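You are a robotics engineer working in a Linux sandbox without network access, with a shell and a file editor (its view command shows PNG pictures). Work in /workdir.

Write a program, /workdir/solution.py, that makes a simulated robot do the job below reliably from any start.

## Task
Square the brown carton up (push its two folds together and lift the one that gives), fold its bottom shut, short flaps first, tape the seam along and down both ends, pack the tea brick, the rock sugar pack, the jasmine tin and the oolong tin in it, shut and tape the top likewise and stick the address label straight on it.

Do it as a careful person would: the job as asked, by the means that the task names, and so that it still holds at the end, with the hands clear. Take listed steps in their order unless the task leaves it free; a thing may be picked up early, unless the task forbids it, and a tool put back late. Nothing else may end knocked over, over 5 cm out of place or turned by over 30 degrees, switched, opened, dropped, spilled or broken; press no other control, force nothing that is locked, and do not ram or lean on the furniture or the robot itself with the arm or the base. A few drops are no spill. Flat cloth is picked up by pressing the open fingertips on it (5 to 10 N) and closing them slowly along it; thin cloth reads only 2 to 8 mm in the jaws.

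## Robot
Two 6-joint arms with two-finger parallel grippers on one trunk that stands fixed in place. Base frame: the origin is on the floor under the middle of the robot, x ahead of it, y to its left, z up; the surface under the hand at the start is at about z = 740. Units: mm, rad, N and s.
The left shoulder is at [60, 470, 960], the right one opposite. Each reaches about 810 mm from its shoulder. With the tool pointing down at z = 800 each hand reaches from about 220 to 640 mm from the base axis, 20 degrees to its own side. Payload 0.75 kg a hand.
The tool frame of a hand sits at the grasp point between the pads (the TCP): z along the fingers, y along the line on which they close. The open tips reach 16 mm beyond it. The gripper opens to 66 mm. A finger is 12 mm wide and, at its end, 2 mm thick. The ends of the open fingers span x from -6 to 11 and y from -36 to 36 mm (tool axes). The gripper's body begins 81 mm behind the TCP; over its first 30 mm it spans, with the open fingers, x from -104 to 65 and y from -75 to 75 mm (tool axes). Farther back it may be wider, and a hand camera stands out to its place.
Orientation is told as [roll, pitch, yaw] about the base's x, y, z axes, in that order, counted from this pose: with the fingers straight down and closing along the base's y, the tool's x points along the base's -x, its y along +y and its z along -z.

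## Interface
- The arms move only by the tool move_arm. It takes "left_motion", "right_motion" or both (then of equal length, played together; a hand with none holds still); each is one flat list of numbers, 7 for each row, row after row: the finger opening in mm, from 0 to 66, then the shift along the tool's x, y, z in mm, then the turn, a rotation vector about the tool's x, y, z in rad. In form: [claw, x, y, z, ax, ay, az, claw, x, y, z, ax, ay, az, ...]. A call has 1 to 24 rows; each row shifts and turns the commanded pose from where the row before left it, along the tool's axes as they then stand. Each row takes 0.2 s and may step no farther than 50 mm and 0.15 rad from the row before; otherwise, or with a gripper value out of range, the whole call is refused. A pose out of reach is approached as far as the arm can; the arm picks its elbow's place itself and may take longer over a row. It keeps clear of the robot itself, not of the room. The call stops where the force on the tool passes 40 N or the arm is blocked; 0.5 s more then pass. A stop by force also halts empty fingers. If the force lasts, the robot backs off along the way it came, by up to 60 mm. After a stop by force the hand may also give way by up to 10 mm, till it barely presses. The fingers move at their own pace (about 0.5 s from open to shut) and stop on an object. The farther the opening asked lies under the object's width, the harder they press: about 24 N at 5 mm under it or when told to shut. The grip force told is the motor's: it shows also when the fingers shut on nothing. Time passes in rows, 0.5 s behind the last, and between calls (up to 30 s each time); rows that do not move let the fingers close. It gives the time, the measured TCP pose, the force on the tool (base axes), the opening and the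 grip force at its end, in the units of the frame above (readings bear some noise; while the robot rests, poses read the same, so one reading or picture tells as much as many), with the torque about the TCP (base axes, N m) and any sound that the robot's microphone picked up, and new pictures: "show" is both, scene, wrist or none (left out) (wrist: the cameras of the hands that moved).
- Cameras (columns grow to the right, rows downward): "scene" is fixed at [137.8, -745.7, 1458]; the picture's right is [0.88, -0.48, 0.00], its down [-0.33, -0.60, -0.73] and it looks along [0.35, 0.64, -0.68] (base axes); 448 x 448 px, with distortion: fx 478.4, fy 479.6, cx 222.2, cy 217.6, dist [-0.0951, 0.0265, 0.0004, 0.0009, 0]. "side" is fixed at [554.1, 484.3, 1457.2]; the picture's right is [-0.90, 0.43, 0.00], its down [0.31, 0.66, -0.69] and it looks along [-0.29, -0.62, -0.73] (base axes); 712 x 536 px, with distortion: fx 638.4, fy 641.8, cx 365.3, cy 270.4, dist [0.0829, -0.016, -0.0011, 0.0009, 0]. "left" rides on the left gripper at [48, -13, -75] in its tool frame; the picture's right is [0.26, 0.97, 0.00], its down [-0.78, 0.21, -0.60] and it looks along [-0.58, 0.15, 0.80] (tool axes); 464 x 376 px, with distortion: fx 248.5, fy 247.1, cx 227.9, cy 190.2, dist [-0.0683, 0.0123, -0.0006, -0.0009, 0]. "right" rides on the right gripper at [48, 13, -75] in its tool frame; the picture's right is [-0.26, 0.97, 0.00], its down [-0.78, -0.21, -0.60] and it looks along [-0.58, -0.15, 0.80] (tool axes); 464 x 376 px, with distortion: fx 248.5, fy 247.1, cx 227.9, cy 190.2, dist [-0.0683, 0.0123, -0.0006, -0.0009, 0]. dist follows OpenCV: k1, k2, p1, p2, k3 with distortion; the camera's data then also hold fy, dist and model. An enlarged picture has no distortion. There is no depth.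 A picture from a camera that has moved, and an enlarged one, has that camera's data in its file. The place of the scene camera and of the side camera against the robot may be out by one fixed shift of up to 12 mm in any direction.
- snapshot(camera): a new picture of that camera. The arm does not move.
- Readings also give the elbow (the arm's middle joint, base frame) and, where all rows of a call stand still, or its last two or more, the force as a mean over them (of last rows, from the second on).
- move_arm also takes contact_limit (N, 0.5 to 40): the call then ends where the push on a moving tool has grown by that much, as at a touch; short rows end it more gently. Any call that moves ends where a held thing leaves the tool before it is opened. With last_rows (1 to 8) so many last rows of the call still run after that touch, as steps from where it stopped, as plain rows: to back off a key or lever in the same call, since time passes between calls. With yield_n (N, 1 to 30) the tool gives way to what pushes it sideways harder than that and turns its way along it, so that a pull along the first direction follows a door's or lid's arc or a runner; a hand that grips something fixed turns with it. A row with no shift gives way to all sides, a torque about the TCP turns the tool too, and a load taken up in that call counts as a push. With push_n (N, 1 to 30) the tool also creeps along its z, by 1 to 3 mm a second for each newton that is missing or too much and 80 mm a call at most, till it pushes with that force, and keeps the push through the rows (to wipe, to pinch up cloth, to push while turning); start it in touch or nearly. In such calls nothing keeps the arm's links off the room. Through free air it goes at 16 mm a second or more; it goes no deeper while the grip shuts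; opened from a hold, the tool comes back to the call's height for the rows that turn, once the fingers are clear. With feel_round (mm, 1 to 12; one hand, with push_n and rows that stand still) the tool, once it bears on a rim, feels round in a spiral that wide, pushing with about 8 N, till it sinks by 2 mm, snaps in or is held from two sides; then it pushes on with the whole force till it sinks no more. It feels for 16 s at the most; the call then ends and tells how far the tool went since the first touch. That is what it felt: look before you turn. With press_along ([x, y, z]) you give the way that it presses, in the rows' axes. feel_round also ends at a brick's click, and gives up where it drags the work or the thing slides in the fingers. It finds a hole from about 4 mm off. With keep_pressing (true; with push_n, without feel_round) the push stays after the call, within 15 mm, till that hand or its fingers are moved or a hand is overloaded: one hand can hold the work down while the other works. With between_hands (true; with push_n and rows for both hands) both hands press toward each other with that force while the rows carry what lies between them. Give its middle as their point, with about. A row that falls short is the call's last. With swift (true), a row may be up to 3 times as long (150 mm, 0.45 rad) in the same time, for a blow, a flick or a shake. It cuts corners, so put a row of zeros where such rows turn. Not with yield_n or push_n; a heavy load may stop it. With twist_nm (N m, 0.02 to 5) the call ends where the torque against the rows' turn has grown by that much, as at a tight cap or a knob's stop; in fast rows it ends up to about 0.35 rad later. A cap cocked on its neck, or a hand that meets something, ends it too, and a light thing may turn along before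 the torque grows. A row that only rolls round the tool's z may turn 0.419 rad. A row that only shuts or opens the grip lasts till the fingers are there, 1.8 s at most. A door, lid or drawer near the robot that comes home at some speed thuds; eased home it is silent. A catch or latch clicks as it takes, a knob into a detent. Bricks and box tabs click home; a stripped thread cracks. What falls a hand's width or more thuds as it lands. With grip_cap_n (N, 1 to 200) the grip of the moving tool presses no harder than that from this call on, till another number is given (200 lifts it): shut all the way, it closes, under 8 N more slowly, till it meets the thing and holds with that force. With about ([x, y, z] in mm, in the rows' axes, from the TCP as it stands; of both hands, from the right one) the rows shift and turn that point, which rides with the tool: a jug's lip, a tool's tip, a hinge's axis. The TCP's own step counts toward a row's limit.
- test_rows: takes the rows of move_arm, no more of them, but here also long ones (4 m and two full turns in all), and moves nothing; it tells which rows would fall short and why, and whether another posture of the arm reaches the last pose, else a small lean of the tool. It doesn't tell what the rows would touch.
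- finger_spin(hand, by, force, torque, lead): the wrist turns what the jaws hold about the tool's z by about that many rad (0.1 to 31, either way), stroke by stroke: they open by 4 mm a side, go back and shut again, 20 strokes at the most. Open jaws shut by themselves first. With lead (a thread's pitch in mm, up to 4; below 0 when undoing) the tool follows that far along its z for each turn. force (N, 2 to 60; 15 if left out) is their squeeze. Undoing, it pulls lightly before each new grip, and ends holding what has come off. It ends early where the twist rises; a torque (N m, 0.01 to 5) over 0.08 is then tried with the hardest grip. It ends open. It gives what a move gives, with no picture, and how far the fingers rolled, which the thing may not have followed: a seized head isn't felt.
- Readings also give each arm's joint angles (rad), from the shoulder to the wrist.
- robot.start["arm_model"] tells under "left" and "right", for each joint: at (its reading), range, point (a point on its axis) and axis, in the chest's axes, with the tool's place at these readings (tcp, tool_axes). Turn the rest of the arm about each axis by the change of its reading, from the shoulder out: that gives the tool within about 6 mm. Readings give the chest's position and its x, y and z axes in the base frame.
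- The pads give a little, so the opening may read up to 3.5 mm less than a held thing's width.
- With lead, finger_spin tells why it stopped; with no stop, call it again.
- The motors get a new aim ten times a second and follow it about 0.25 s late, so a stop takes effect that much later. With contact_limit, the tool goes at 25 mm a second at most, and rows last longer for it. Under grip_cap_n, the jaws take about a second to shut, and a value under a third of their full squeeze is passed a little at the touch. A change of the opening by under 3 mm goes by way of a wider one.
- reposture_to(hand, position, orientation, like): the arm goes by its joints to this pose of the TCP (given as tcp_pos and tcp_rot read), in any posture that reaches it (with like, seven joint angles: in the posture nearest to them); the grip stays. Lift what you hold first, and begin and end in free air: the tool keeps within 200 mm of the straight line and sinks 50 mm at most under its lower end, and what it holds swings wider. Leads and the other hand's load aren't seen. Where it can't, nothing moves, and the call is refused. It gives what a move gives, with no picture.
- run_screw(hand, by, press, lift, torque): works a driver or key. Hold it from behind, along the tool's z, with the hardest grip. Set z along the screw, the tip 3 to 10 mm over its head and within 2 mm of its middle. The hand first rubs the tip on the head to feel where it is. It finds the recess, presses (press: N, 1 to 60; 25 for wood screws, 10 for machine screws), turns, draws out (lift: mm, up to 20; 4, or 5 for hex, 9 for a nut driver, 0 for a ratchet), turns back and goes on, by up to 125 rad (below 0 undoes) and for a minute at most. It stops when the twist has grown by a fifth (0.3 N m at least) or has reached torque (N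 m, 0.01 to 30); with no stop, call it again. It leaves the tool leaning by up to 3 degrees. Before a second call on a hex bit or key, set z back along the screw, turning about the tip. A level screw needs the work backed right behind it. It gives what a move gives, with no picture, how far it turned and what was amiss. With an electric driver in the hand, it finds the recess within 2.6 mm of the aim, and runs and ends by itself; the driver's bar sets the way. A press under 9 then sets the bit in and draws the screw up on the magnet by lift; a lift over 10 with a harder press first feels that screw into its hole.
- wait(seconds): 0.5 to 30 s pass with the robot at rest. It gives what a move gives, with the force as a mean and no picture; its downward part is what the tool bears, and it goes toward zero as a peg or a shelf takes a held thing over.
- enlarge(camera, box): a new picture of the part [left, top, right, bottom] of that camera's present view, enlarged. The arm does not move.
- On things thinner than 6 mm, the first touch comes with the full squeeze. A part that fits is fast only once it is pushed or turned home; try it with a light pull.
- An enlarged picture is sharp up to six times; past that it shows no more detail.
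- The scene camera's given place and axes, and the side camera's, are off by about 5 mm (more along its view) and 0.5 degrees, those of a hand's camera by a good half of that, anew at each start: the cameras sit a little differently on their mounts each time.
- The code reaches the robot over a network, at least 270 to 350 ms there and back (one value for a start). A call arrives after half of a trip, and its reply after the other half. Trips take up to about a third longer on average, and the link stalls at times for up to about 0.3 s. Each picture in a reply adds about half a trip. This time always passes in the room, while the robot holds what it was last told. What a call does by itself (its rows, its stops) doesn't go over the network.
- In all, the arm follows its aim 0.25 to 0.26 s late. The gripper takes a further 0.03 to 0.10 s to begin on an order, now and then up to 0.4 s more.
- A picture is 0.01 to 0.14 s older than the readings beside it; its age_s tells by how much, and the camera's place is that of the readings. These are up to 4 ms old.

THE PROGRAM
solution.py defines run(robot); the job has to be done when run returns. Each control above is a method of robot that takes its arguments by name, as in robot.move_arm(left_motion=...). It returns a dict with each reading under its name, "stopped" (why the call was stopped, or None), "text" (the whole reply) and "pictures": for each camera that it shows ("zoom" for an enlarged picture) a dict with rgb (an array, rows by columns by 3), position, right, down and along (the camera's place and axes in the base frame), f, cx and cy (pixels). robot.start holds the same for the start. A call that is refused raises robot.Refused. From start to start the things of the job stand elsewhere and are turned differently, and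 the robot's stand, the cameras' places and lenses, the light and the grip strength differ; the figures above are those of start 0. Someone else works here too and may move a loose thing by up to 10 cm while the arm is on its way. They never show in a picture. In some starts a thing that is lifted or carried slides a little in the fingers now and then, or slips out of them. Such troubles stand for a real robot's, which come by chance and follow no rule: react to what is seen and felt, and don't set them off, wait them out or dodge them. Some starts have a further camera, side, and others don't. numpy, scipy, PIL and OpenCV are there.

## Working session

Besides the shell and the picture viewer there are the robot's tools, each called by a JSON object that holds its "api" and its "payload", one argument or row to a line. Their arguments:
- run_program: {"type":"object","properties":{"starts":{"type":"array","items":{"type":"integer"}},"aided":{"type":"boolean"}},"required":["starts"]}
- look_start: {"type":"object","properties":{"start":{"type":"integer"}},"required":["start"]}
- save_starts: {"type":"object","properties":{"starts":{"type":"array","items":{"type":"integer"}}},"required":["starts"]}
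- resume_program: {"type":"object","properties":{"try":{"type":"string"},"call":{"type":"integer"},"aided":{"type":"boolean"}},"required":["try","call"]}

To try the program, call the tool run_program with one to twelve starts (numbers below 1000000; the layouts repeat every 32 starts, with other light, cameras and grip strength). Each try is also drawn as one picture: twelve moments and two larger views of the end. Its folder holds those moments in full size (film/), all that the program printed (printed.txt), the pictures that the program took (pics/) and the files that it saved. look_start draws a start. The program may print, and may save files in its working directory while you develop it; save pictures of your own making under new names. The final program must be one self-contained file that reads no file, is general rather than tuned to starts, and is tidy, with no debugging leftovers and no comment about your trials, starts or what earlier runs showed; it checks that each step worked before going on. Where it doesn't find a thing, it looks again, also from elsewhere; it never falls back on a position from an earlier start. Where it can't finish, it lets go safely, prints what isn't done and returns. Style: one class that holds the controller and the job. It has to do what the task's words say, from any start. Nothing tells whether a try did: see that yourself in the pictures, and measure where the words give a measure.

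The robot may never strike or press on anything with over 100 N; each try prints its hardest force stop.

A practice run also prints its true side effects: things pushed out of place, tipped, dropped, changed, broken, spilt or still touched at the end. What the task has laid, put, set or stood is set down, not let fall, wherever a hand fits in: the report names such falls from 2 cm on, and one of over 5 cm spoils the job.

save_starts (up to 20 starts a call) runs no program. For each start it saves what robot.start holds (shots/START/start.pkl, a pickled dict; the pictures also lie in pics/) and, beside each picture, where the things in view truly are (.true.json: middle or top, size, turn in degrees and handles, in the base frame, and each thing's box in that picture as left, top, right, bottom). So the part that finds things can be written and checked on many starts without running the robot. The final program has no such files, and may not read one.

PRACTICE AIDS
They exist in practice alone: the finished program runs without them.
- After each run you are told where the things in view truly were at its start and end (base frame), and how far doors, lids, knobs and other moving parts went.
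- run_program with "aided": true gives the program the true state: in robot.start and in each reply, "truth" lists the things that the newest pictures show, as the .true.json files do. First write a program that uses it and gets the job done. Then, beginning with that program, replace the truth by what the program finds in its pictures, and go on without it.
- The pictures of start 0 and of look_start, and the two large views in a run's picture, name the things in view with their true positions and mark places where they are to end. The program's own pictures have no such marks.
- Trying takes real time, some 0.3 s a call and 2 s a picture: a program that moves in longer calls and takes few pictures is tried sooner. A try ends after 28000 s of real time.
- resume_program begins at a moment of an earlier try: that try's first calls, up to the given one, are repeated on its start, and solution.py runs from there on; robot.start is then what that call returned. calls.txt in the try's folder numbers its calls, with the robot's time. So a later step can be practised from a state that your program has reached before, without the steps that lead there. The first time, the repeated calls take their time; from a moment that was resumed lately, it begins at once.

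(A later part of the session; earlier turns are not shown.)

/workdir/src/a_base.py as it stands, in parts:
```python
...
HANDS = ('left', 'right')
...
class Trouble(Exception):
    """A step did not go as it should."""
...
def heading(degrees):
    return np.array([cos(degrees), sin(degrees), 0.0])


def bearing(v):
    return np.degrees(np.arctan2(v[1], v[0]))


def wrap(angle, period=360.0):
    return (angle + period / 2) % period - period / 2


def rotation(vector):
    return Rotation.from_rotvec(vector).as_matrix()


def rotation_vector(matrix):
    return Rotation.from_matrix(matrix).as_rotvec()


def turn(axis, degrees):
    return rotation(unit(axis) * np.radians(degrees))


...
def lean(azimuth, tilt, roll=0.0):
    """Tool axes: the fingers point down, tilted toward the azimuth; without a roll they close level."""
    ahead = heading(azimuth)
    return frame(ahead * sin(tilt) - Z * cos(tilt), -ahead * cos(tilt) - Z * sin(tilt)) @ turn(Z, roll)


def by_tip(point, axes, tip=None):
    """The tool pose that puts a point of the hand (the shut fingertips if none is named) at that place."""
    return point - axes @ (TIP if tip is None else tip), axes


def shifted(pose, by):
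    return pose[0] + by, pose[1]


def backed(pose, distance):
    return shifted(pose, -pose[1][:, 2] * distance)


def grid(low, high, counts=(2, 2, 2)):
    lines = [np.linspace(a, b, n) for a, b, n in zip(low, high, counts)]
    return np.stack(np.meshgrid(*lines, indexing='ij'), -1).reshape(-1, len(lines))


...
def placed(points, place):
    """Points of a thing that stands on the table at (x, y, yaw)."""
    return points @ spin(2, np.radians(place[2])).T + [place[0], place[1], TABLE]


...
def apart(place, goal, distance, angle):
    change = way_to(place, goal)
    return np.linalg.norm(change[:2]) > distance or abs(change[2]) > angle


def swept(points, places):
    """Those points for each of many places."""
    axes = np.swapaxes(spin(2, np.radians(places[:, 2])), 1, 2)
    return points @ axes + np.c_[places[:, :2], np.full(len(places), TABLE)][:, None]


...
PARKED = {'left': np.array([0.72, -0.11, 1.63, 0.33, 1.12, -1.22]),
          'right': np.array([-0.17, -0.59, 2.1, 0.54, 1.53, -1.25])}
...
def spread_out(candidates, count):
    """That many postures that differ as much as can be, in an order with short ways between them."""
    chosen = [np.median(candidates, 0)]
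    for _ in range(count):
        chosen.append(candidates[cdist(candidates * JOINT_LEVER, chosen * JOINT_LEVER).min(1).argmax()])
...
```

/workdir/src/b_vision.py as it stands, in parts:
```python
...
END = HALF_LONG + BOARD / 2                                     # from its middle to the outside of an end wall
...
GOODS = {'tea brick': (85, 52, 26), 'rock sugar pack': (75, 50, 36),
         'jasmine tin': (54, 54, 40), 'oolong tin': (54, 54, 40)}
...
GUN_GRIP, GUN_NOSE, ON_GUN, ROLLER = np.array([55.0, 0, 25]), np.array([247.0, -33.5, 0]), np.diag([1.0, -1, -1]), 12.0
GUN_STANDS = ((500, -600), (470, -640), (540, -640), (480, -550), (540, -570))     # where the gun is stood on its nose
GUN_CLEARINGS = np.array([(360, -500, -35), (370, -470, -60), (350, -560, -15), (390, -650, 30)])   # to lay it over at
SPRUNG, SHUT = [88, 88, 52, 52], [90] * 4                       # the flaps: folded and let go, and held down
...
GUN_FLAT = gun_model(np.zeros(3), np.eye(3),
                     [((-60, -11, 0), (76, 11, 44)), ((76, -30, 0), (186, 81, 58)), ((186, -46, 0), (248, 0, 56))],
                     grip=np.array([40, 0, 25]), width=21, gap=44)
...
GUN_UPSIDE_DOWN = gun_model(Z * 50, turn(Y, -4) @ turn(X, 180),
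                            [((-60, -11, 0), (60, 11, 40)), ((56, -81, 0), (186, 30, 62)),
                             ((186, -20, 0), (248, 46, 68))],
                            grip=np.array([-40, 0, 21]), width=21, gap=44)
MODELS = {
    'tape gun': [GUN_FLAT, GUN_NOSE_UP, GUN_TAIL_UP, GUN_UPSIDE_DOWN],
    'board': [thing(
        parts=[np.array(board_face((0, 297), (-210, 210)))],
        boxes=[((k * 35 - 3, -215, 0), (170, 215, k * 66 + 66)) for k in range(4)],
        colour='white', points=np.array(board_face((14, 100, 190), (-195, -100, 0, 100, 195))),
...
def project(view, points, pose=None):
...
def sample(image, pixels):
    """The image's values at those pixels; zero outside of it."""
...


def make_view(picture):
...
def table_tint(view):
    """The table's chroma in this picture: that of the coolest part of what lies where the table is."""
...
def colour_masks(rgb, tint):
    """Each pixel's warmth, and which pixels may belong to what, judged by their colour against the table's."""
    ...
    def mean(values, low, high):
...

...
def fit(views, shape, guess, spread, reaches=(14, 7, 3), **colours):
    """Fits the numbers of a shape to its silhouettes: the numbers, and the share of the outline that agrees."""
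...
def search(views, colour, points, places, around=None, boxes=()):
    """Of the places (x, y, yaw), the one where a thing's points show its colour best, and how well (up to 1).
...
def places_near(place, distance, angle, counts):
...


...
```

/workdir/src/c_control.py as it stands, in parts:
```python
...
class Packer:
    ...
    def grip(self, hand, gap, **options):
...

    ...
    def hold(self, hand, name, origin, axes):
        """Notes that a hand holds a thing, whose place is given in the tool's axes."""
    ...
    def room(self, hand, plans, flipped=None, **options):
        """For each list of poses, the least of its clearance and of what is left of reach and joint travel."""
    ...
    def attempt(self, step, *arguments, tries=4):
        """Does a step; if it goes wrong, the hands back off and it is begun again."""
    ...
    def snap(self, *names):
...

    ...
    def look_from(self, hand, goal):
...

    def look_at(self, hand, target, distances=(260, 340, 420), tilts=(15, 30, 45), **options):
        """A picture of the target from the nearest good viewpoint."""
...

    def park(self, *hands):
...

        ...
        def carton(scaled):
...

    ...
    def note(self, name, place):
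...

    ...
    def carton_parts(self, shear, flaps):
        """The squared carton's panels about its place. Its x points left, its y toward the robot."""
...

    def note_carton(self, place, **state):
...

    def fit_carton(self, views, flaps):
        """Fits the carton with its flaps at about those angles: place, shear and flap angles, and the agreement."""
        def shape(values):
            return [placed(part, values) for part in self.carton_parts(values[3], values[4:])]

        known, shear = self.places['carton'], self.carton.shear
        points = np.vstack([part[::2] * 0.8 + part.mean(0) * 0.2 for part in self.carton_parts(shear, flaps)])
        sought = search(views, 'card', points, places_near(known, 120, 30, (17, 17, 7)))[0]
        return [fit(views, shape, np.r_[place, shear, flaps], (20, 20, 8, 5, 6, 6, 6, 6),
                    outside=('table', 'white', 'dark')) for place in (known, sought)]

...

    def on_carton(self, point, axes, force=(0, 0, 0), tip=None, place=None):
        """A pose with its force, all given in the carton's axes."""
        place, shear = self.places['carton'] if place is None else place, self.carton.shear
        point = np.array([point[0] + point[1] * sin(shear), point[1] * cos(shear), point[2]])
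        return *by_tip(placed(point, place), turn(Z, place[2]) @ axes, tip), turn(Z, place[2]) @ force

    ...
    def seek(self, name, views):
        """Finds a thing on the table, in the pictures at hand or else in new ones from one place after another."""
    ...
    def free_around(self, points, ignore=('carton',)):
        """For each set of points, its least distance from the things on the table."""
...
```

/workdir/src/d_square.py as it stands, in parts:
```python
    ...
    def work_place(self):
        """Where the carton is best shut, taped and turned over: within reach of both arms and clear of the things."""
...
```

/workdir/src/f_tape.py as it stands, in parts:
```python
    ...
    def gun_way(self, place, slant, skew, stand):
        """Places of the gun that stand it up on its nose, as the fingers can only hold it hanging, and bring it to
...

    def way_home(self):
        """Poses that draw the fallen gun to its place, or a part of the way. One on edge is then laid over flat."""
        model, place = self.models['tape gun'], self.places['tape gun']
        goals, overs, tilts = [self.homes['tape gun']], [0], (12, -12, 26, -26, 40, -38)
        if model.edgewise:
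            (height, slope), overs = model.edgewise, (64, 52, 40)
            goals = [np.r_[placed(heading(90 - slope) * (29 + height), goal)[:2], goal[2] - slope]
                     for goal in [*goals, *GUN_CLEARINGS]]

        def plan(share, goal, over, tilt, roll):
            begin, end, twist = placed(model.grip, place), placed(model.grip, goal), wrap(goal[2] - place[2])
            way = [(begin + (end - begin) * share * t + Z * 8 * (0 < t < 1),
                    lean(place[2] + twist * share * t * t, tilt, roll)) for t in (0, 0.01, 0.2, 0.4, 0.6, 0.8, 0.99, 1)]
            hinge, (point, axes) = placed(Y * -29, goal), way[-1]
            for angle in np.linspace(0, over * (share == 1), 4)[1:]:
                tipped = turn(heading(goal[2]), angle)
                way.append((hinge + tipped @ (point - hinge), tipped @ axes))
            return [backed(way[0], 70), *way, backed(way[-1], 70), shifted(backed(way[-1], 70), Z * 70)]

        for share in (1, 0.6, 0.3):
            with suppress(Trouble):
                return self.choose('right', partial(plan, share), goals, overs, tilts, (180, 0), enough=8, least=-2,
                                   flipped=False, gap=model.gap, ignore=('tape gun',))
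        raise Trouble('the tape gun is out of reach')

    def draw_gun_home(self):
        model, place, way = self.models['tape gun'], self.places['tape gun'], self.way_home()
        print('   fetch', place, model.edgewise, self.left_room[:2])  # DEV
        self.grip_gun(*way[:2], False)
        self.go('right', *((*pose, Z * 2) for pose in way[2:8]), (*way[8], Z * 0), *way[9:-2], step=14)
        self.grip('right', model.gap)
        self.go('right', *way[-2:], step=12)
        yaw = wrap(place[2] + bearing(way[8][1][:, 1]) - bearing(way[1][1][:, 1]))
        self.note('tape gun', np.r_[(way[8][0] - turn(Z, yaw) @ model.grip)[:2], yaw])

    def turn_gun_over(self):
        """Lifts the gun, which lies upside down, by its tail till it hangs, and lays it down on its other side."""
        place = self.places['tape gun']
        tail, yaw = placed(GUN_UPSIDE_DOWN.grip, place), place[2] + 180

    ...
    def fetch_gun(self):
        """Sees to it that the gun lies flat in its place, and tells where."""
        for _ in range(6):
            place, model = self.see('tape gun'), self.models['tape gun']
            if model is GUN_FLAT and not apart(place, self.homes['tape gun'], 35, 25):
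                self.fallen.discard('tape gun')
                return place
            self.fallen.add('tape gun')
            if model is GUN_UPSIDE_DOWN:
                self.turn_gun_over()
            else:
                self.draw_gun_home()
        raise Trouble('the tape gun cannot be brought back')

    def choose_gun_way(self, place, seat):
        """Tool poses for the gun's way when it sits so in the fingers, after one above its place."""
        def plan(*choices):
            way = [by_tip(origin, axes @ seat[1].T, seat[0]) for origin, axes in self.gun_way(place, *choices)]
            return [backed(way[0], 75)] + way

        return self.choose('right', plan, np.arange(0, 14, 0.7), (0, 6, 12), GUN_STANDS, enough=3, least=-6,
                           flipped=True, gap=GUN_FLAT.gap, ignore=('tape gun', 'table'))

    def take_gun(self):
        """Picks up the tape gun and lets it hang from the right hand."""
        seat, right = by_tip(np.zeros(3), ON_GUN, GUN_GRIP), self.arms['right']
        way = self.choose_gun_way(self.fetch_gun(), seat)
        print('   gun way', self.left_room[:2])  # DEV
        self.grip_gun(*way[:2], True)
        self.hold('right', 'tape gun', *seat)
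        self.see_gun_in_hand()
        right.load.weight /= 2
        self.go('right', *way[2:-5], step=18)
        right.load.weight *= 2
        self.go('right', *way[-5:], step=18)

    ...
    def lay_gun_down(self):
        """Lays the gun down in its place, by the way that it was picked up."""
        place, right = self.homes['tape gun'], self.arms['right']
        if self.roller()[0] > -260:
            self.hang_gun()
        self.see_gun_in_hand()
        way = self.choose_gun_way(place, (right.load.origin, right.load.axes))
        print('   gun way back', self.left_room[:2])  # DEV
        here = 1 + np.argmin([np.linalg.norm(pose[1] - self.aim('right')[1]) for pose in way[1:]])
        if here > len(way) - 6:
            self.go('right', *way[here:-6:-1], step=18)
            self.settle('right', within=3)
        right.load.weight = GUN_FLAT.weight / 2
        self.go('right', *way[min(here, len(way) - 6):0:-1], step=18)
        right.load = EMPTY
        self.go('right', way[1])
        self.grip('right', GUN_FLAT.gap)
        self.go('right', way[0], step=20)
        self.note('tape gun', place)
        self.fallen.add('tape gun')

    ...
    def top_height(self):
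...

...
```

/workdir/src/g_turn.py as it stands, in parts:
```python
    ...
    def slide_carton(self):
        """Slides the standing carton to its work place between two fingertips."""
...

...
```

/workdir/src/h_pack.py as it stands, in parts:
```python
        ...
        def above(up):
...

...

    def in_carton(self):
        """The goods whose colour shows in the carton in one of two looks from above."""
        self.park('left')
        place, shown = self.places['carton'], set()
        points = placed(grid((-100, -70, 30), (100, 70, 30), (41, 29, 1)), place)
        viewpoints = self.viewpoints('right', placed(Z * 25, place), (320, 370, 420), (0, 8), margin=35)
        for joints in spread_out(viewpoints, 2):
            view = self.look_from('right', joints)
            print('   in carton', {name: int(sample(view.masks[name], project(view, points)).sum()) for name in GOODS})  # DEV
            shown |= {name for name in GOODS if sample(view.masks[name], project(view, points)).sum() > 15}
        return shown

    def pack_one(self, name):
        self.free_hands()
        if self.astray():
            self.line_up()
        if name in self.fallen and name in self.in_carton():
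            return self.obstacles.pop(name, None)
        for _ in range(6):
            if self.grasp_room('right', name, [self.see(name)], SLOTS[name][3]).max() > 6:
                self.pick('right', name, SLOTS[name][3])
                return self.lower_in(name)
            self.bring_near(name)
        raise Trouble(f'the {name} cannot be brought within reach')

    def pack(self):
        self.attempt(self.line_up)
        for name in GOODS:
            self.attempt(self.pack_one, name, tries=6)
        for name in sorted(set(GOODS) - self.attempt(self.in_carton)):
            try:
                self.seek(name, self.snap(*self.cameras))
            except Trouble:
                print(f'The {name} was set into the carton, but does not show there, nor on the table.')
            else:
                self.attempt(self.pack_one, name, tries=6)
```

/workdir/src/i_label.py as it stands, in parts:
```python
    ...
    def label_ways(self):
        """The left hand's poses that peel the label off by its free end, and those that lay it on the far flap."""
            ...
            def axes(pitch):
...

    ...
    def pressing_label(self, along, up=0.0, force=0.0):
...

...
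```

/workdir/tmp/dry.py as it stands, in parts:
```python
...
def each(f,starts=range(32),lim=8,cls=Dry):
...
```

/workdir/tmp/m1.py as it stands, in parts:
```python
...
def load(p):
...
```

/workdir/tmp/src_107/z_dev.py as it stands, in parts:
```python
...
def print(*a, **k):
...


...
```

```bash
cd /workdir; grep -n "see_carton(" src/[a-y]*.py | cut -c1-110
python3 - <<'E'
def sub(f, a, b):
    s = open('src/' + f).read(); assert s.count(a) == 1, (f, a, s.count(a)); open('src/' + f, 'w').write(s.replace(a, b))
def between(f, a, b, new):
    s = open('src/' + f).read(); i = s.index(a); j = s.index(b, i); open('src/' + f, 'w').write(s[:i] + new + s[j:])
between('h_pack.py', '    def in_carton(self):', '    def pack_one', '''    def in_carton(self):
        """The goods of which a whole patch of colour shows in the carton, in one of two looks from above."""
        self.park('left')
        place, shown = self.places['carton'], set()
        points = placed(grid((-100, -70, 30), (100, 70, 30), (41, 29, 1)), place)
        viewpoints = self.viewpoints('right', placed(Z * 25, place), (320, 370, 420), (0, 8), margin=35)
        for joints in spread_out(viewpoints, 2):
            view = self.look_from('right', joints)
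            for name in GOODS:
                patches = cv2.blur((view.masks[name] & view.masks['lit']).astype(np.float32), (15, 15))
                print('   in carton', name, round(float(sample(patches, project(view, points)).max()), 2))  # DEV
                if sample(patches, project(view, points)).max() > 0.42:
                    shown.add(name)
        return shown

''')
s = open('src/h_pack.py').read(); i = s.index('    def pack(self):')
open('src/h_pack.py', 'w').write(s[:i] + '''    def on_table(self, name):
        """Whether one of the goods, which does not show in the carton, is found outside of it."""
        try:
            self.seek(name, self.snap(*self.cameras))
        except Trouble:
            print(f'The {name} was set into the carton, but does not show there, nor on the table.')
        return name in self.obstacles

    def pack(self):
        self.attempt(self.line_up)
        missing = list(GOODS)
        for _ in range(3):
            for name in missing:
                self.attempt(self.pack_one, name, tries=6)
            shown = self.attempt(self.in_carton)
            missing = [name for name in GOODS if name not in shown and self.on_table(name)]
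            if not missing:
                return
        raise Trouble(f'the {missing[0]} is not in the carton')
''')
between('c_control.py', '    def fit_carton(', '    def on_carton', '''    def fit_carton(self, views, flaps, places):
        """Fits the carton, with its flaps at about those angles, where it was and at the likeliest of those places.

        Each fit gives the place, the shear and the flaps' angles, and the agreement.
        """
        def shape(values):
            return [placed(part, values) for part in self.carton_parts(values[3], values[4:])]

        shear, spread = self.carton.shear, (20, 20, 8, 5, 6, 6, 6, 6)
        points = np.vstack([part[::2] * 0.8 + part.mean(0) * 0.2 for part in self.carton_parts(shear, flaps)])
        return [fit(views, shape, np.r_[place, shear, flaps], spread, outside=('table', 'white', 'dark'))
                for place in (self.places['carton'], search(views, 'card', points, places)[0])]

    def see_carton(self, hands=HANDS, states=()):
        """Finds the squared carton anew with the fixed cameras and those hands', if need be with a look from above.

        Its flaps may be as last noted or in one of those states.
        """
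        self.park(*hands)
        known, views = self.places['carton'], self.snap(*hands, *self.fixed)
        for wide in (False, True):
            if wide:
                views.append(self.look_at(hands[-1], placed(Z * 100, known), (380, 460)))
                self.park(*hands)
            places = places_near(known, *((210, 90, (25, 25, 19)) if wide else (120, 30, (17, 17, 7))))
            fits = [own for flaps in (self.carton.flaps, *states) for own in self.fit_carton(views, flaps, places)]
            values, agreeing = max(fits, key=lambda result: result[1])
            self.seen = views, values, agreeing  # DEV
            self.cs()  # DEV
            if agreeing >= 0.4:
                return self.note_carton(values[:3], shear=values[3], flaps=np.clip(values[4:], -45, 90))
        raise Trouble('the carton does not look as it should')

''')
between('f_tape.py', '    def choose_gun_way(', '    def take_gun', '''    def choose_gun_way(self, place, origin, axes):
        """Tool poses for the gun's way when it sits so in the fingers, after one above its place.

        If it sits too askew for the arm's reach, the way counts on the table to turn it straighter.
        """
        def plan(twist, *choices):
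            way = [by_tip(point, own @ (twist @ axes).T, twist @ origin) for point, own in self.gun_way(place, *choices)]
            return [backed(way[0], 75)] + way

        for share in (0, 0.5, 1):
            with suppress(Trouble):
                return self.choose('right', partial(plan, rotation(rotation_vector(ON_GUN @ axes.T) * share)),
                                   np.arange(0, 14, 0.7), (0, 6, 12), GUN_STANDS, enough=3, least=-6, flipped=True,
                                   gap=GUN_FLAT.gap, ignore=('tape gun', 'table'))
        raise Trouble('there is no room to swing the tape gun')

''')
sub('f_tape.py', "self.choose_gun_way(self.fetch_gun(), seat)", "self.choose_gun_way(self.fetch_gun(), *seat)")
sub('f_tape.py', "self.choose_gun_way(place, (right.load.origin, right.load.axes))", "self.choose_gun_way(place, right.load.origin, right.load.axes)")
E
cat > tmp/d17.py <<'E'
from dry import *
SEAT=float(sys.argv[1]); SLID=float(sys.argv[2])
def f(j):
    for g in GOODS: j.obstacles.pop(g)
    j.carton.sealed=True; j.homes['carton']=j.work_place(); j.note_carton(j.homes['carton'],lying=False,flaps=SHUT)
    seat=by_tip(np.array([SLID,0,3]),rotation(np.radians([0,SEAT,0]))@ON_GUN,GUN_GRIP); j.hold('right','tape gun',*seat)
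    rooms=[]; ch=j.choose
    def choose(*a,**k):
        try: return ch(*a,**k)
        finally: rooms.append(round(j.left_room[0]))
    j.choose=choose
    try: j.choose_gun_way(j.homes['tape gun'],*seat)
    except Trouble: rooms.append('!!')
    return str(rooms)
each(f,starts=range(1,32,2),lim=5)
E
export OMP_NUM_THREADS=1; for a in "-18 9" "-30 10" "20 0" "0 90"; do echo "seat $a: $(python3 tmp/d17.py $a | tr -d '|' | tr '\n' ' ')"; done
```

```text
src/c_control.py:521:    def see_carton(self, hands=HANDS, states=()):
src/d_square.py:174:        self.see_carton()
src/e_shut.py:95:        self.see_carton()
src/f_tape.py:327:        self.see_carton(states=[SPRUNG])
src/f_tape.py:358:            self.see_carton(('left',), [SPRUNG])
src/f_tape.py:365:        self.see_carton(('left',), [SPRUNG])
src/g_turn.py:41:        self.see_carton(states=[SPRUNG])
src/g_turn.py:49:            self.see_carton()
src/h_pack.py:160:        self.see_carton(('left',))
src/i_label.py:95:        self.see_carton()
seat -18 9: 1 [-15, 4]   3 [-21, 6]   5 [-100, 5]   7 [-26, 5]   9 [-100, 6]   11 [-3]   13 [-5]   15 [-25, 7]   17 [-12, 6]   19 [-13, 4]   21 [0]   23 [-26, 5]   25 [-3]   27 [-22, 5]   29 [-23, 6]   31 [0]   
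seat -30 10: 1 [-100, -6, 5]   3 [-100, -4]   5 [-100, -15, 3]   7 [-100, -11, 5]   9 [-100, -12, 2]   11 [-100, 3]   13 [-100, 3]   15 [-100, -10, 3]   17 [-100, 1]   19 [-100, -3]   21 [-100, 4]   23 [-100, -12, 5]   25 [-100, 3]   27 [-100, -8, 3]   29 [-100, -8, 5]   31 [-100, 3]   
seat 20 0: 1 [3]   3 [7]   5 [5]   7 [6]   9 [9]   11 [3]   13 [4]   15 [5]   17 [3]   19 [3]   21 [4]   23 [5]   25 [3]   27 [2]   29 [5]   31 [2]   
seat 0 90: 1 [3]   3 [5]   5 [3]   7 [5]   9 [5]   11 [6]   13 [5]   15 [4]   17 [4]   19 [3]   21 [5]   23 [5]   25 [5]   27 [5]   29 [5]   31 [4]   
```

```bash
cd /workdir
python3 - <<'E'
def between(f, a, b, new):
    s = open('src/' + f).read(); i = s.index(a); j = s.index(b, i); open('src/' + f, 'w').write(s[:i] + new + s[j:])
between('f_tape.py', '    def way_home(self):', '    def draw_gun_home', '''    def way_home(self):
        """Poses that draw the fallen gun to its place, or a part of the way. One on edge is then laid over flat.

        Ways on which the gun would sweep into another thing come last.
        """
        model, place = self.models['tape gun'], self.places['tape gun']
        goals, overs, tilts = [self.homes['tape gun']], [0], (12, -12, 26, -26, 40, -38)
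        if model.edgewise:
            (height, slope), overs = model.edgewise, (64, 52, 40)
            goals = [np.r_[placed(heading(90 - slope) * (29 + height), goal)[:2], goal[2] - slope]
                     for goal in [*goals, *GUN_CLEARINGS]]
        body = np.vstack([grid(low, high, (4, 2, 2)) for low, high in model.boxes]) - model.grip * (1, 1, 0)
        t = np.array([0, 0.01, 0.2, 0.4, 0.6, 0.8, 0.99, 1])

        def stops(share, turning, goal):
            begin, end = placed(model.grip, place)[:2], placed(model.grip, goal)[:2]
            return np.c_[begin + np.outer(t * share, end - begin), place[2] + wrap(goal[2] - place[2]) * turning * t * t]

        def clear(*course):
            gaps = self.free_around(swept(body, stops(*course)), ('tape gun',))
            return gaps.min() > min(gaps[0], 10) - 4

        def plan(share, turning, goal, over, tilt, roll):
            way = [(placed(Z * (model.grip[2] + lift), stop), lean(stop[2], tilt, roll))
                   for stop, lift in zip(stops(share, turning, goal), 8 * (t % 1 > 0))]
            hinge, (point, axes) = placed(Y * -29, goal), way[-1]
            for angle in np.linspace(0, over * (turning == 1), 4)[1:]:
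                tipped = turn(heading(goal[2]), angle)
                way.append((hinge + tipped @ (point - hinge), tipped @ axes))
            return [backed(way[0], 70), *way, backed(way[-1], 70), shifted(backed(way[-1], 70), Z * 70)]

        for careful, course in product((True, False), ((1, 1), (1, 0.5), (0.6, 0.6), (0.6, 0), (0.3, 0.3))):
            with suppress(Trouble):
                return self.choose('right', partial(plan, *course), [g for g in goals if clear(*course, g) or not careful],
                                   overs, tilts, (180, 0), enough=8, least=-2, flipped=False, gap=model.gap,
                                   ignore=('tape gun',))
        raise Trouble('the tape gun is out of reach')

''')
E
cat > tmp/d13.py <<'E'
from dry import *
class D(Dry):
    def opening(s,h): return s.models['tape gun'].width
    def __init__(s,n): super().__init__(n); s.n=n
def f(j):
    n=j.n; rng=np.random.default_rng(n+int(sys.argv[2])); out=[]; near=len(sys.argv)>3
    for g in GOODS: j.obstacles.pop(g)
    j.carton.sealed=True; j.homes['carton']=j.work_place(); j.note_carton(j.homes['carton'],lying=False,flaps=SPRUNG)
    while 1:
        j.models['tape gun']=MODELS['tape gun'][int(sys.argv[1])]; yaw=rng.uniform(-180 if near else 0,180); p=np.r_[np.array([rng.uniform(400 if near else 430,540),rng.uniform(-460 if near else -660,-340)])-heading(yaw)[:2]*(220 if sys.argv[1]!='2' else 60),yaw]
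        pts=np.vstack([placed(grid(*b,(3,3,2)),p) for b in j.models['tape gun'].boxes])
        if j.free_around(pts,('tape gun',))>(-5 if near else 5) and pts[:,0].min()>j.edge-50: break
    j.note('tape gun',p); j.fallen.add('tape gun')
    for k in range(6):
        m=j.models['tape gun']; p=j.places['tape gun']
        if m is GUN_FLAT and not apart(p,j.homes['tape gun'],35,25): return ' '.join(out)
        try: j.turn_gun_over() if m is GUN_UPSIDE_DOWN else j.draw_gun_home()
        except Trouble as t: return ' '.join(out)+' !! %s %s %.0f'%(t,p.round(),j.left_room[0])
        r,c=j.left_room[:2]; w=j.left_room[2]
        body=np.vstack([grid(*b,(4,2,2)) for b in m.boxes])-m.grip*(1,1,0); y0=bearing(w[1][1][:,1])
        gap=j.free_around(swept(body,np.array([[*q[0][:2],p[2]+bearing(q[1][:,1])-y0] for q in w[1:9]])),('tape gun',))
        out.append('%s>%.0f%s'%(p.round().astype(int),r,'(HIT %.0f)'%gap.min() if gap.min()<min(gap[0],0)-4 else ''))
        if m is GUN_UPSIDE_DOWN and len(w)==15: j.models['tape gun']=GUN_FLAT
        if m.edgewise and np.linalg.norm(w[8][0]-w[11][0])>5:
            j.models['tape gun']=GUN_FLAT; q=j.places['tape gun']; j.note('tape gun',np.r_[placed(Y*-(29+m.edgewise[0]),q)[:2],q[2]+m.edgewise[1]])
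    return '!! many '+' '.join(out)
each(f,cls=D,lim=-50,starts=range(0,32,2))
E
export OMP_NUM_THREADS=1; time python3 tmp/d13.py 1 0 near; python3 tmp/d13.py 0 0 near
```

```text
0 [ 294 -622   49]>16 [ 350 -560  -15]>8 | 
2 [ 668 -252 -147]>-2 [ 518 -376  -93]>26 [ 370 -470  -60]>8 | 
4 [ 677 -308 -151]>27 | 
6 [ 345 -574   63]>31 | 
8 [ 575 -627  104]>39 | 
10 [ 641 -421  164]>26 [ 360 -500  -35]>8 | 
12 [ 531 -217  -90]>26(HIT -60) [ 360 -500  -35]>8 | 
14 [ 558 -568  119]>8 | 
16 [ 675 -611  135]>7 | 
18 [ 345 -576   52]>22 | 
20 [ 281 -358  -18]>18 [ 360 -500  -35]>8 | 
22 [ 281 -286  -48]>14 [ 360 -500  -35]>8 | 
24 [ 259 -400    2]>8 [ 370 -470  -60]>8 | 
26 [ 463 -608   77]>53 | 
28 [ 655 -545  127]>34 | 
30 [ 326 -477   33]>10 | 
0 [ 294 -622   49]>9 | 
2 [ 358 -626   57]>8 | 
4 [ 495 -564  109]>9 | 
6 [ 345 -574   63]>9 | 
8 [ 575 -627  104]>9 | 
10  !! the tape gun is out of reach [ 602. -266. -126.] -8 | 
12 [ 531 -217  -90]>-1(HIT -15) [ 445 -533  -30]>8 | 
14 [ 558 -568  119]>9 | 
16 [ 675 -611  135]>9 | 
18 [ 345 -576   52]>8 | 
20 [ 592 -665  111]>8 | 
22 [ 648 -631  127]>9 | 
24 [ 567 -527  135]>9 | 
26 [ 463 -608   77]>9 | 
28 [ 655 -545  127]>8 | 
30 [ 326 -477   33]>9 | 
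real	0m4.258s
user	0m7.041s
sys	0m0.469s
```

```bash
cd /workdir
python3 - <<'E'
def between(f, a, b, new):
    s = open('src/' + f).read(); i = s.index(a); j = s.index(b, i); open('src/' + f, 'w').write(s[:i] + new + s[j:])
between('f_tape.py', '        for careful, course in product(', '    def draw_gun_home', '''        aside = [place + heading(way) * 170 for way in (-90, -70, -110, -50)]
        courses = (1, 1, goals), (1, 0.5, goals), (0.6, 0.6, goals), (0.6, 0, goals), (1, 0, aside), (0.3, 0.3, goals)
        for careful, (share, turning, ends) in product((True, False), courses):
            ends = [goal for goal in ends if clear(share, turning, goal) or not careful]
            with suppress(Trouble):
                return self.choose('right', partial(plan, share, turning), ends, overs, tilts, (180, 0), enough=8,
                                   least=-2, flipped=False, gap=model.gap, ignore=('tape gun',))
        raise Trouble('the tape gun is out of reach')

''')
E
export OMP_NUM_THREADS=1; for a in "1 0" "0 0" "1 50" "0 50" "2 0" "3 0" "1 100"; do echo "== $a"; python3 tmp/d13.py $a near | grep -E "HIT|!!"; done; echo far; for a in "1 0" "0 0" "2 0" "3 0"; do python3 tmp/d13.py $a | grep -E "HIT|!!"; done
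cat > tmp/d18.py <<'E'
from dry import *
def f(j):
    for g in GOODS: j.obstacles.pop(g)
    j.carton.sealed=True; j.homes['carton']=j.work_place(); out=''
    for off in ((-100,12,-48),(0,0,-45),(0,0,45),(-80,60,30),(60,60,-30),(0,100,0),(0,-100,0),(-100,0,0),(80,0,0),(0,0,-80),(0,0,80)):
        for h in HANDS: j.arms[h].goal=j.arms[h].ordered=PARKED[h]
        j.note_carton(j.homes['carton']+off,lying=False,flaps=SHUT)
        try: j.slide_carton(); out+=' ok'
        except Trouble as t: out+=' %s:%s'%(off,str(t)[4:9])
    return out
each(f,starts=range(3,32,4),lim=-50)
E
python3 tmp/d18.py
```

```text
== 1 0
== 0 0
12 [ 531 -217  -90]>-1(HIT -15) [ 445 -533  -30]>8 | 
== 1 50
== 0 50
4  !! the tape gun is out of reach [ 510. -234. -100.] -6 | 
8 [ 575 -231 -105]>-1(HIT -9) !! the tape gun is out of reach [ 633. -390. -105.] -11 | 
== 2 0
== 3 0
0 [ 294 -622   49]>5(HIT -64) [ 262 -686   15]>9 | 
== 1 100
16  !! the tape gun is out of reach [ 626. -151. -118.] -3 | 
far
8 !! many [ 508 -609   59]>54 [ 451 -458   20]>44 [ 453 -442   20]>40 [ 454 -435   20]>39 [ 454 -433   20]>38 [ 454 -432   20]>38 | 
4 [ 284 -595   15]>5(HIT -39) [ 333 -547    9]>9 | 
8 [ 425 -746   59]>5(HIT -4) [ 310 -645   24]>9 | 
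10 [ 290 -716   27]>5(HIT -12) [ 303 -460  -35]>9 | 
28  !! the tape gun is out of reach [ 738. -573.  158.] -50 | 
3  (-100, 12, -48):right ok ok (-80, 60, 30):left  ok ok ok ok ok (0, 0, -80):left  (0, 0, 80):left  | 
7  (-100, 12, -48):right (0, 0, -45):left  (0, 0, 45):left  (-80, 60, 30):left  ok ok ok ok ok (0, 0, -80):left  (0, 0, 80):left  | 
11  (-100, 12, -48):right (0, 0, -45):left  (0, 0, 45):left  (-80, 60, 30):left  ok ok ok ok ok (0, 0, -80):left  (0, 0, 80):left  | 
15  (-100, 12, -48):right (0, 0, -45):left  (0, 0, 45):left  (-80, 60, 30):left  ok ok ok ok ok (0, 0, -80):left  (0, 0, 80):left  | 
19  (-100, 12, -48):right (0, 0, -45):left  (0, 0, 45):left  (-80, 60, 30):left  (60, 60, -30):e is  ok (0, -100, 0):right ok ok (0, 0, -80):left  (0, 0, 80):left  | 
23  (-100, 12, -48):right (0, 0, -45):left  (0, 0, 45):left  (-80, 60, 30):left  ok ok ok ok ok (0, 0, -80):left  (0, 0, 80):left  | 
27  (-100, 12, -48):right (0, 0, -45):left  (0, 0, 45):left  (-80, 60, 30):left  ok ok ok ok ok (0, 0, -80):left  (0, 0, 80):left  | 
31  (-100, 12, -48):right (0, 0, -45):left  (0, 0, 45):left  (-80, 60, 30):left  ok ok ok ok (80, 0, 0):right (0, 0, -80):left  (0, 0, 80):left  | 
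```

```bash
cd /workdir; grep -H JUMP runs/10[2-7]_start*/log.txt | grep -v "107_start5/\|107_start20/\|106_start" | sed 's/runs.//; s/.log.txt: *JUMP//' | awk '{printf "%s; ", $0}' | cut -c1-3500; echo; grep -h "Once more" runs/10[578]_start*/printed.txt | sed 's/^[0-9]* //; s/row [0-9]*/row/g' | cut -c1-110 | sort | uniq -c | sort -rn
```

```text
105_start1 45 brown carton [-80.  -2.   0.] -12; 105_start13 55 brown carton [-64. -79.   0.] -6; 105_start13 232 red tape gun [73. 57.  1.] 4; 105_start14 44 brown carton [-30. -33.   0.] 0; 105_start18 54 brown carton [-75. -51.   0.] 3; 105_start18 279 tea brick [-15.  79.   0.] 15; 105_start2 45 brown carton [-59.  19.   0.] 18; 105_start22 48 brown carton [-2. 39.  0.] -40; 105_start26 45 brown carton [-131.  -42.    0.] -8; 105_start26 384 jasmine tin [  9. -32.   0.] 0; 105_start3 51 brown carton [-64. -32.   0.] 22; 105_start31 96 brown carton [-46. -77.   0.] -29; 105_start31 99 red tape gun [ -1. -86.   0.] 9; 105_start31 107 brown carton [  1. -35.   0.] -4; 105_start5 100 red tape gun [111.  52.   0.] 74; 107_start36 43 brown carton [-154.  -47.    0.] 23; 107_start38 44 brown carton [-50.  17.   0.] -5; 107_start40 46 brown carton [-81. -24.   0.] 7; 107_start42 46 brown carton [58. 47.  0.] -12; 107_start43 45 brown carton [-30. -34.   0.] -6; 107_start47 47 brown carton [-30. -29.   0.] -1; 107_start49 69 brown carton [-10. -38.   0.] -1; 107_start51 48 brown carton [-54. -21.   0.] -2; 107_start51 326 rock sugar pack [-17. -21.   0.] -8; 107_start55 66 brown carton [-87. -64.   0.] 10; 

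     11 Once more, as the tape gun is out of reach.
      7 Once more, as the tape gun has been moved.
      7 Once more, as the arm stopped: stopped in row (right hand): the held thing left the tool; the commanded pose i
      6 Once more, as the arm stopped: stopped in row (left hand): the force on the tool passed its limit at 40 N (the
      4 Once more, as the tape gun is not in the hand.
      4 Once more, as the tape broke off.
      4 Once more, as the fold did not come up.
      4 Once more, as the arm stopped: stopped in row (left hand): the held thing left the tool; the commanded pose is
      3 Once more, as the right hand has no room.
      3 Once more, as the left hand has nowhere to go.
      3 Once more, as the carton does not look as it should.
      3 Once more, as the arm stopped: right hand out of reach, approached as far as the arm can: row (row: the arm wo
      2 Once more, as the tea brick has been moved.
      2 Once more, as the tape does not take on the wall.
      2 Once more, as the rock sugar pack has been moved.
      2 Once more, as the arm stopped: left hand out of reach, approached as far as the arm can: row (row: the arm wou
      1 Once more, as the tea brick was missed.
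      1 Once more, as the tape gun was missed.
      1 Once more, as the right hand is held up.
      1 Once more, as the right fingertips came down on something.
      1 Once more, as the oolong tin has been moved.
      1 Once more, as the jasmine tin was missed.
      1 Once more, as the jasmine tin has been moved.
      1 Once more, as the arm stopped: stopped in row (right hand): the force on the tool passed its limit at 47 N (th
      1 Once more, as the arm stopped: stopped in row (left hand): the force on the tool passed its limit at 41 N (the
```

```bash
cd /workdir
python3 - <<'E'
def sub(f, a, b):
    s = open('src/' + f).read(); assert s.count(a) == 1, (f, a, s.count(a)); open('src/' + f, 'w').write(s.replace(a, b))
sub('f_tape.py', '''        def clear(*course):
            gaps = self.free_around(swept(body, stops(*course)), ('tape gun',))
            return gaps.min() > min(gaps[0], 10) - 4
''', '''        def fit_to_try(careful, share, turning, goal):
            way = stops(share, turning, goal)
            gaps = self.free_around(swept(body, way), ('tape gun',))
            gets_on = turning == 1 or apart(way[0], way[-1], 50, 20)
            return gets_on and (gaps.min() > min(gaps[0], 10) - 4 or not careful)
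''')
sub('f_tape.py', "if clear(share, turning, goal) or not careful]", "if fit_to_try(careful, share, turning, goal)]")
E
export OMP_NUM_THREADS=1; for a in "1 0" "2 0" "1 50" "2 50"; do python3 tmp/d13.py $a | grep -E "HIT|!!"; python3 tmp/d13.py $a near | grep -E "HIT|!!"; done
cat > tmp/d19.py <<'E'
from dry import *
def f(j):
    for g in GOODS: j.obstacles.pop(g)
    j.carton.sealed=True; j.homes['carton']=j.work_place(); out=''
    for off in ((0,0,0),(-100,12,-48),(0,0,-45),(0,0,45),(-80,60,30),(0,0,-25),(0,0,25)):
        for h in HANDS: j.arms[h].goal=j.arms[h].ordered=PARKED[h]
        j.note_carton(j.homes['carton']+off,lying=False,flaps=SHUT); place,top=j.places['carton'],j.top_height(); out+=' | '
        for hand, side in (('right', -1), ('left', 1)):
            try: j.viewpoints(hand, placed((side * END, 0, top - 15), place), (220, 290, 360), (40, 50, 60), azimuths=place[2] + 90 + side * 90 + np.arange(-45, 46, 15), margin=35); out+='v'
            except Trouble: out+='-'
        try: j.label_ways(); out+='L'
        except Trouble: out+='-'
        out+='%.0f'%j.left_room[0]
        out+=' p%.0f'%j.room('right',[[j.pressing_label(a,u)[:2] for a,u in ((-25,130),(-40,0),(40,0))]],ignore=('carton','left'),flipped=False)[0]
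    return out
each(f,starts=range(3,32,4),lim=-50)
E
python3 tmp/d19.py
```

```text
3  | vvL22 p105 | vvL20 p33 | vv--14 p71 | vvL22 p-43 | vvL21 p93 | vvL20 p105 | vvL26 p46 | 
7  | vvL22 p105 | vvL4 p30 | vv--40 p68 | vvL23 p-26 | vvL15 p98 | vvL1 p105 | vvL23 p64 | 
11  | vvL22 p105 | vvL20 p30 | vvL-5 p68 | vvL23 p-26 | vvL23 p98 | vvL20 p105 | vvL23 p64 | 
15  | vvL22 p105 | vvL20 p30 | vvL-5 p68 | vvL23 p-26 | vvL15 p98 | vvL20 p105 | vvL23 p64 | 
19  | vvL22 p105 | vvL20 p30 | vvL-5 p68 | vvL23 p-26 | vvL23 p98 | vvL20 p105 | vvL23 p64 | 
23  | vvL22 p105 | vvL4 p30 | vv--40 p68 | vvL23 p-26 | vvL15 p98 | vvL1 p105 | vvL23 p64 | 
27  | vvL22 p105 | vvL20 p30 | vvL-5 p68 | vvL23 p-26 | vvL23 p98 | vvL20 p105 | vvL23 p64 | 
31  | vvL22 p103 | vvL20 p30 | vvL-5 p68 | vvL23 p-26 | vvL23 p98 | vvL20 p101 | vvL23 p64 | 
```

```bash
cd /workdir
python3 - <<'E'
def sub(f, a, b):
    s = open('src/' + f).read(); assert s.count(a) == 1, (f, a, s.count(a)); open('src/' + f, 'w').write(s.replace(a, b))
sub('i_label.py', '''        self.attempt(self.line_up)
        self.stick_label''', '''        """Sticks the label on, at the work place or else where the carton stands."""
        try:
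            self.attempt(self.line_up, tries=2)
        except Trouble:
            self.attempt(self.see_carton)
        self.stick_label''')
sub('f_tape.py', "not apart(place, self.homes['tape gun'], 35, 25)", "not apart(place, self.homes['tape gun'], 26, 11)")
E
sed -n 20,40p tmp/off.py; cat > tmp/v6.py <<'E'
from off import *
from PIL import Image
j=load(107,55,'10'); j.cs=lambda *a: print(j.seen[1],round(j.seen[2],2)); j.park=lambda *a:None
def v(n,c):
    p=f'runs/108_start91/pics/{n}_{c}.png'; d=json.load(open(p[:-4]+'.json')); d['rgb']=np.array(Image.open(p).convert('RGB')); w=make_view(d); w.warmth,w.masks=colour_masks(w.rgb,table_tint(w)); return w
j.snap=lambda *a:[v(806,'scene')]; j.look_at=lambda *a:v(807,'side')
t=time.process_time(); j.see_carton(states=[SPRUNG]); print(j.places['carton'],time.process_time()-t)
E
python3 tmp/v6.py; grep -h "spot tape gun" runs/107_start{36,38,40,42,47,49,51,53,55}/log.txt | awk '{print $6,$7,$8,$9}' | tr -d '[]' | awk '{printf "%s,%s,%s ", $1,$2,$3} NR%12==0{print ""}' | head -12
```

```text
    if name in HANDS:
        st=pickle.load(open(f'shots/{s%32}/start.pkl','rb')); A0=Rotation.from_euler('xyz',st[name+'_tcp_rot']).as_matrix()@DOWN; v0=make_view(st['pictures'][name])
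        A=v.told[1]@v0.told[1].T@A0; p=v.told[0]-A@A0.T@(v0.told[0]-st[name+'_tcp_pos'])
        v.tool=p,A; v.joints=inverse(name,p,A,flipped)[0]
    j.locate(v); v.warmth,v.masks=colour_masks(v.rgb,np.median(j.cameras[name].tints or [PLAIN_TINT],0)); return v
[ 284.5 -146.8  151.9    0.1   88.    88.    52.    52.3] 0.45
[ 284.5 -146.8  151.9] 1.0103285020000001
393.,-524.,9. 394.,-526.,10. 391.,-525.,9. 391.,-528.,9. 394.,-528.,9. 391.,-527.,8. 392.,-528.,10. 403.,-623.,10. 404.,-623.,10. 405.,-623.,10. 405.,-628.,9. 404.,-628.,9. 
406.,-628.,9. 403.,-626.,10. 369.,-615.,25. 371.,-615.,24. 370.,-616.,24. 367.,-618.,24. 367.,-617.,24. 367.,-619.,24. 370.,-622.,23. 334.,-528.,5. 336.,-529.,5. 333.,-529.,5. 
338.,-533.,4. 339.,-532.,5. 336.,-533.,4. 340.,-534.,5. 362.,-576.,11. 361.,-576.,11. 363.,-579.,11. 361.,-578.,10. 358.,-578.,11. 358.,-580.,11. 367.,-580.,10. 411.,-627.,11. 
411.,-629.,10. 408.,-629.,10. 411.,-632.,9. 413.,-632.,9. 411.,-633.,9. 413.,-629.,10. 362.,-519.,10. 363.,-522.,10. 359.,-522.,10. 360.,-523.,10. 365.,-523.,10. 360.,-522.,9. 
362.,-522.,10. 407.,-494.,-3. 406.,-494.,-3. 409.,-495.,-3. 408.,-496.,-4. 406.,-496.,-4. 408.,-497.,-4. 406.,-493.,-4. 359.,-619.,11. 360.,-620.,11. 359.,-620.,10. 356.,-626.,10. 
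356.,-626.,10. 356.,-626.,9. 357.,-627.,11. 
```

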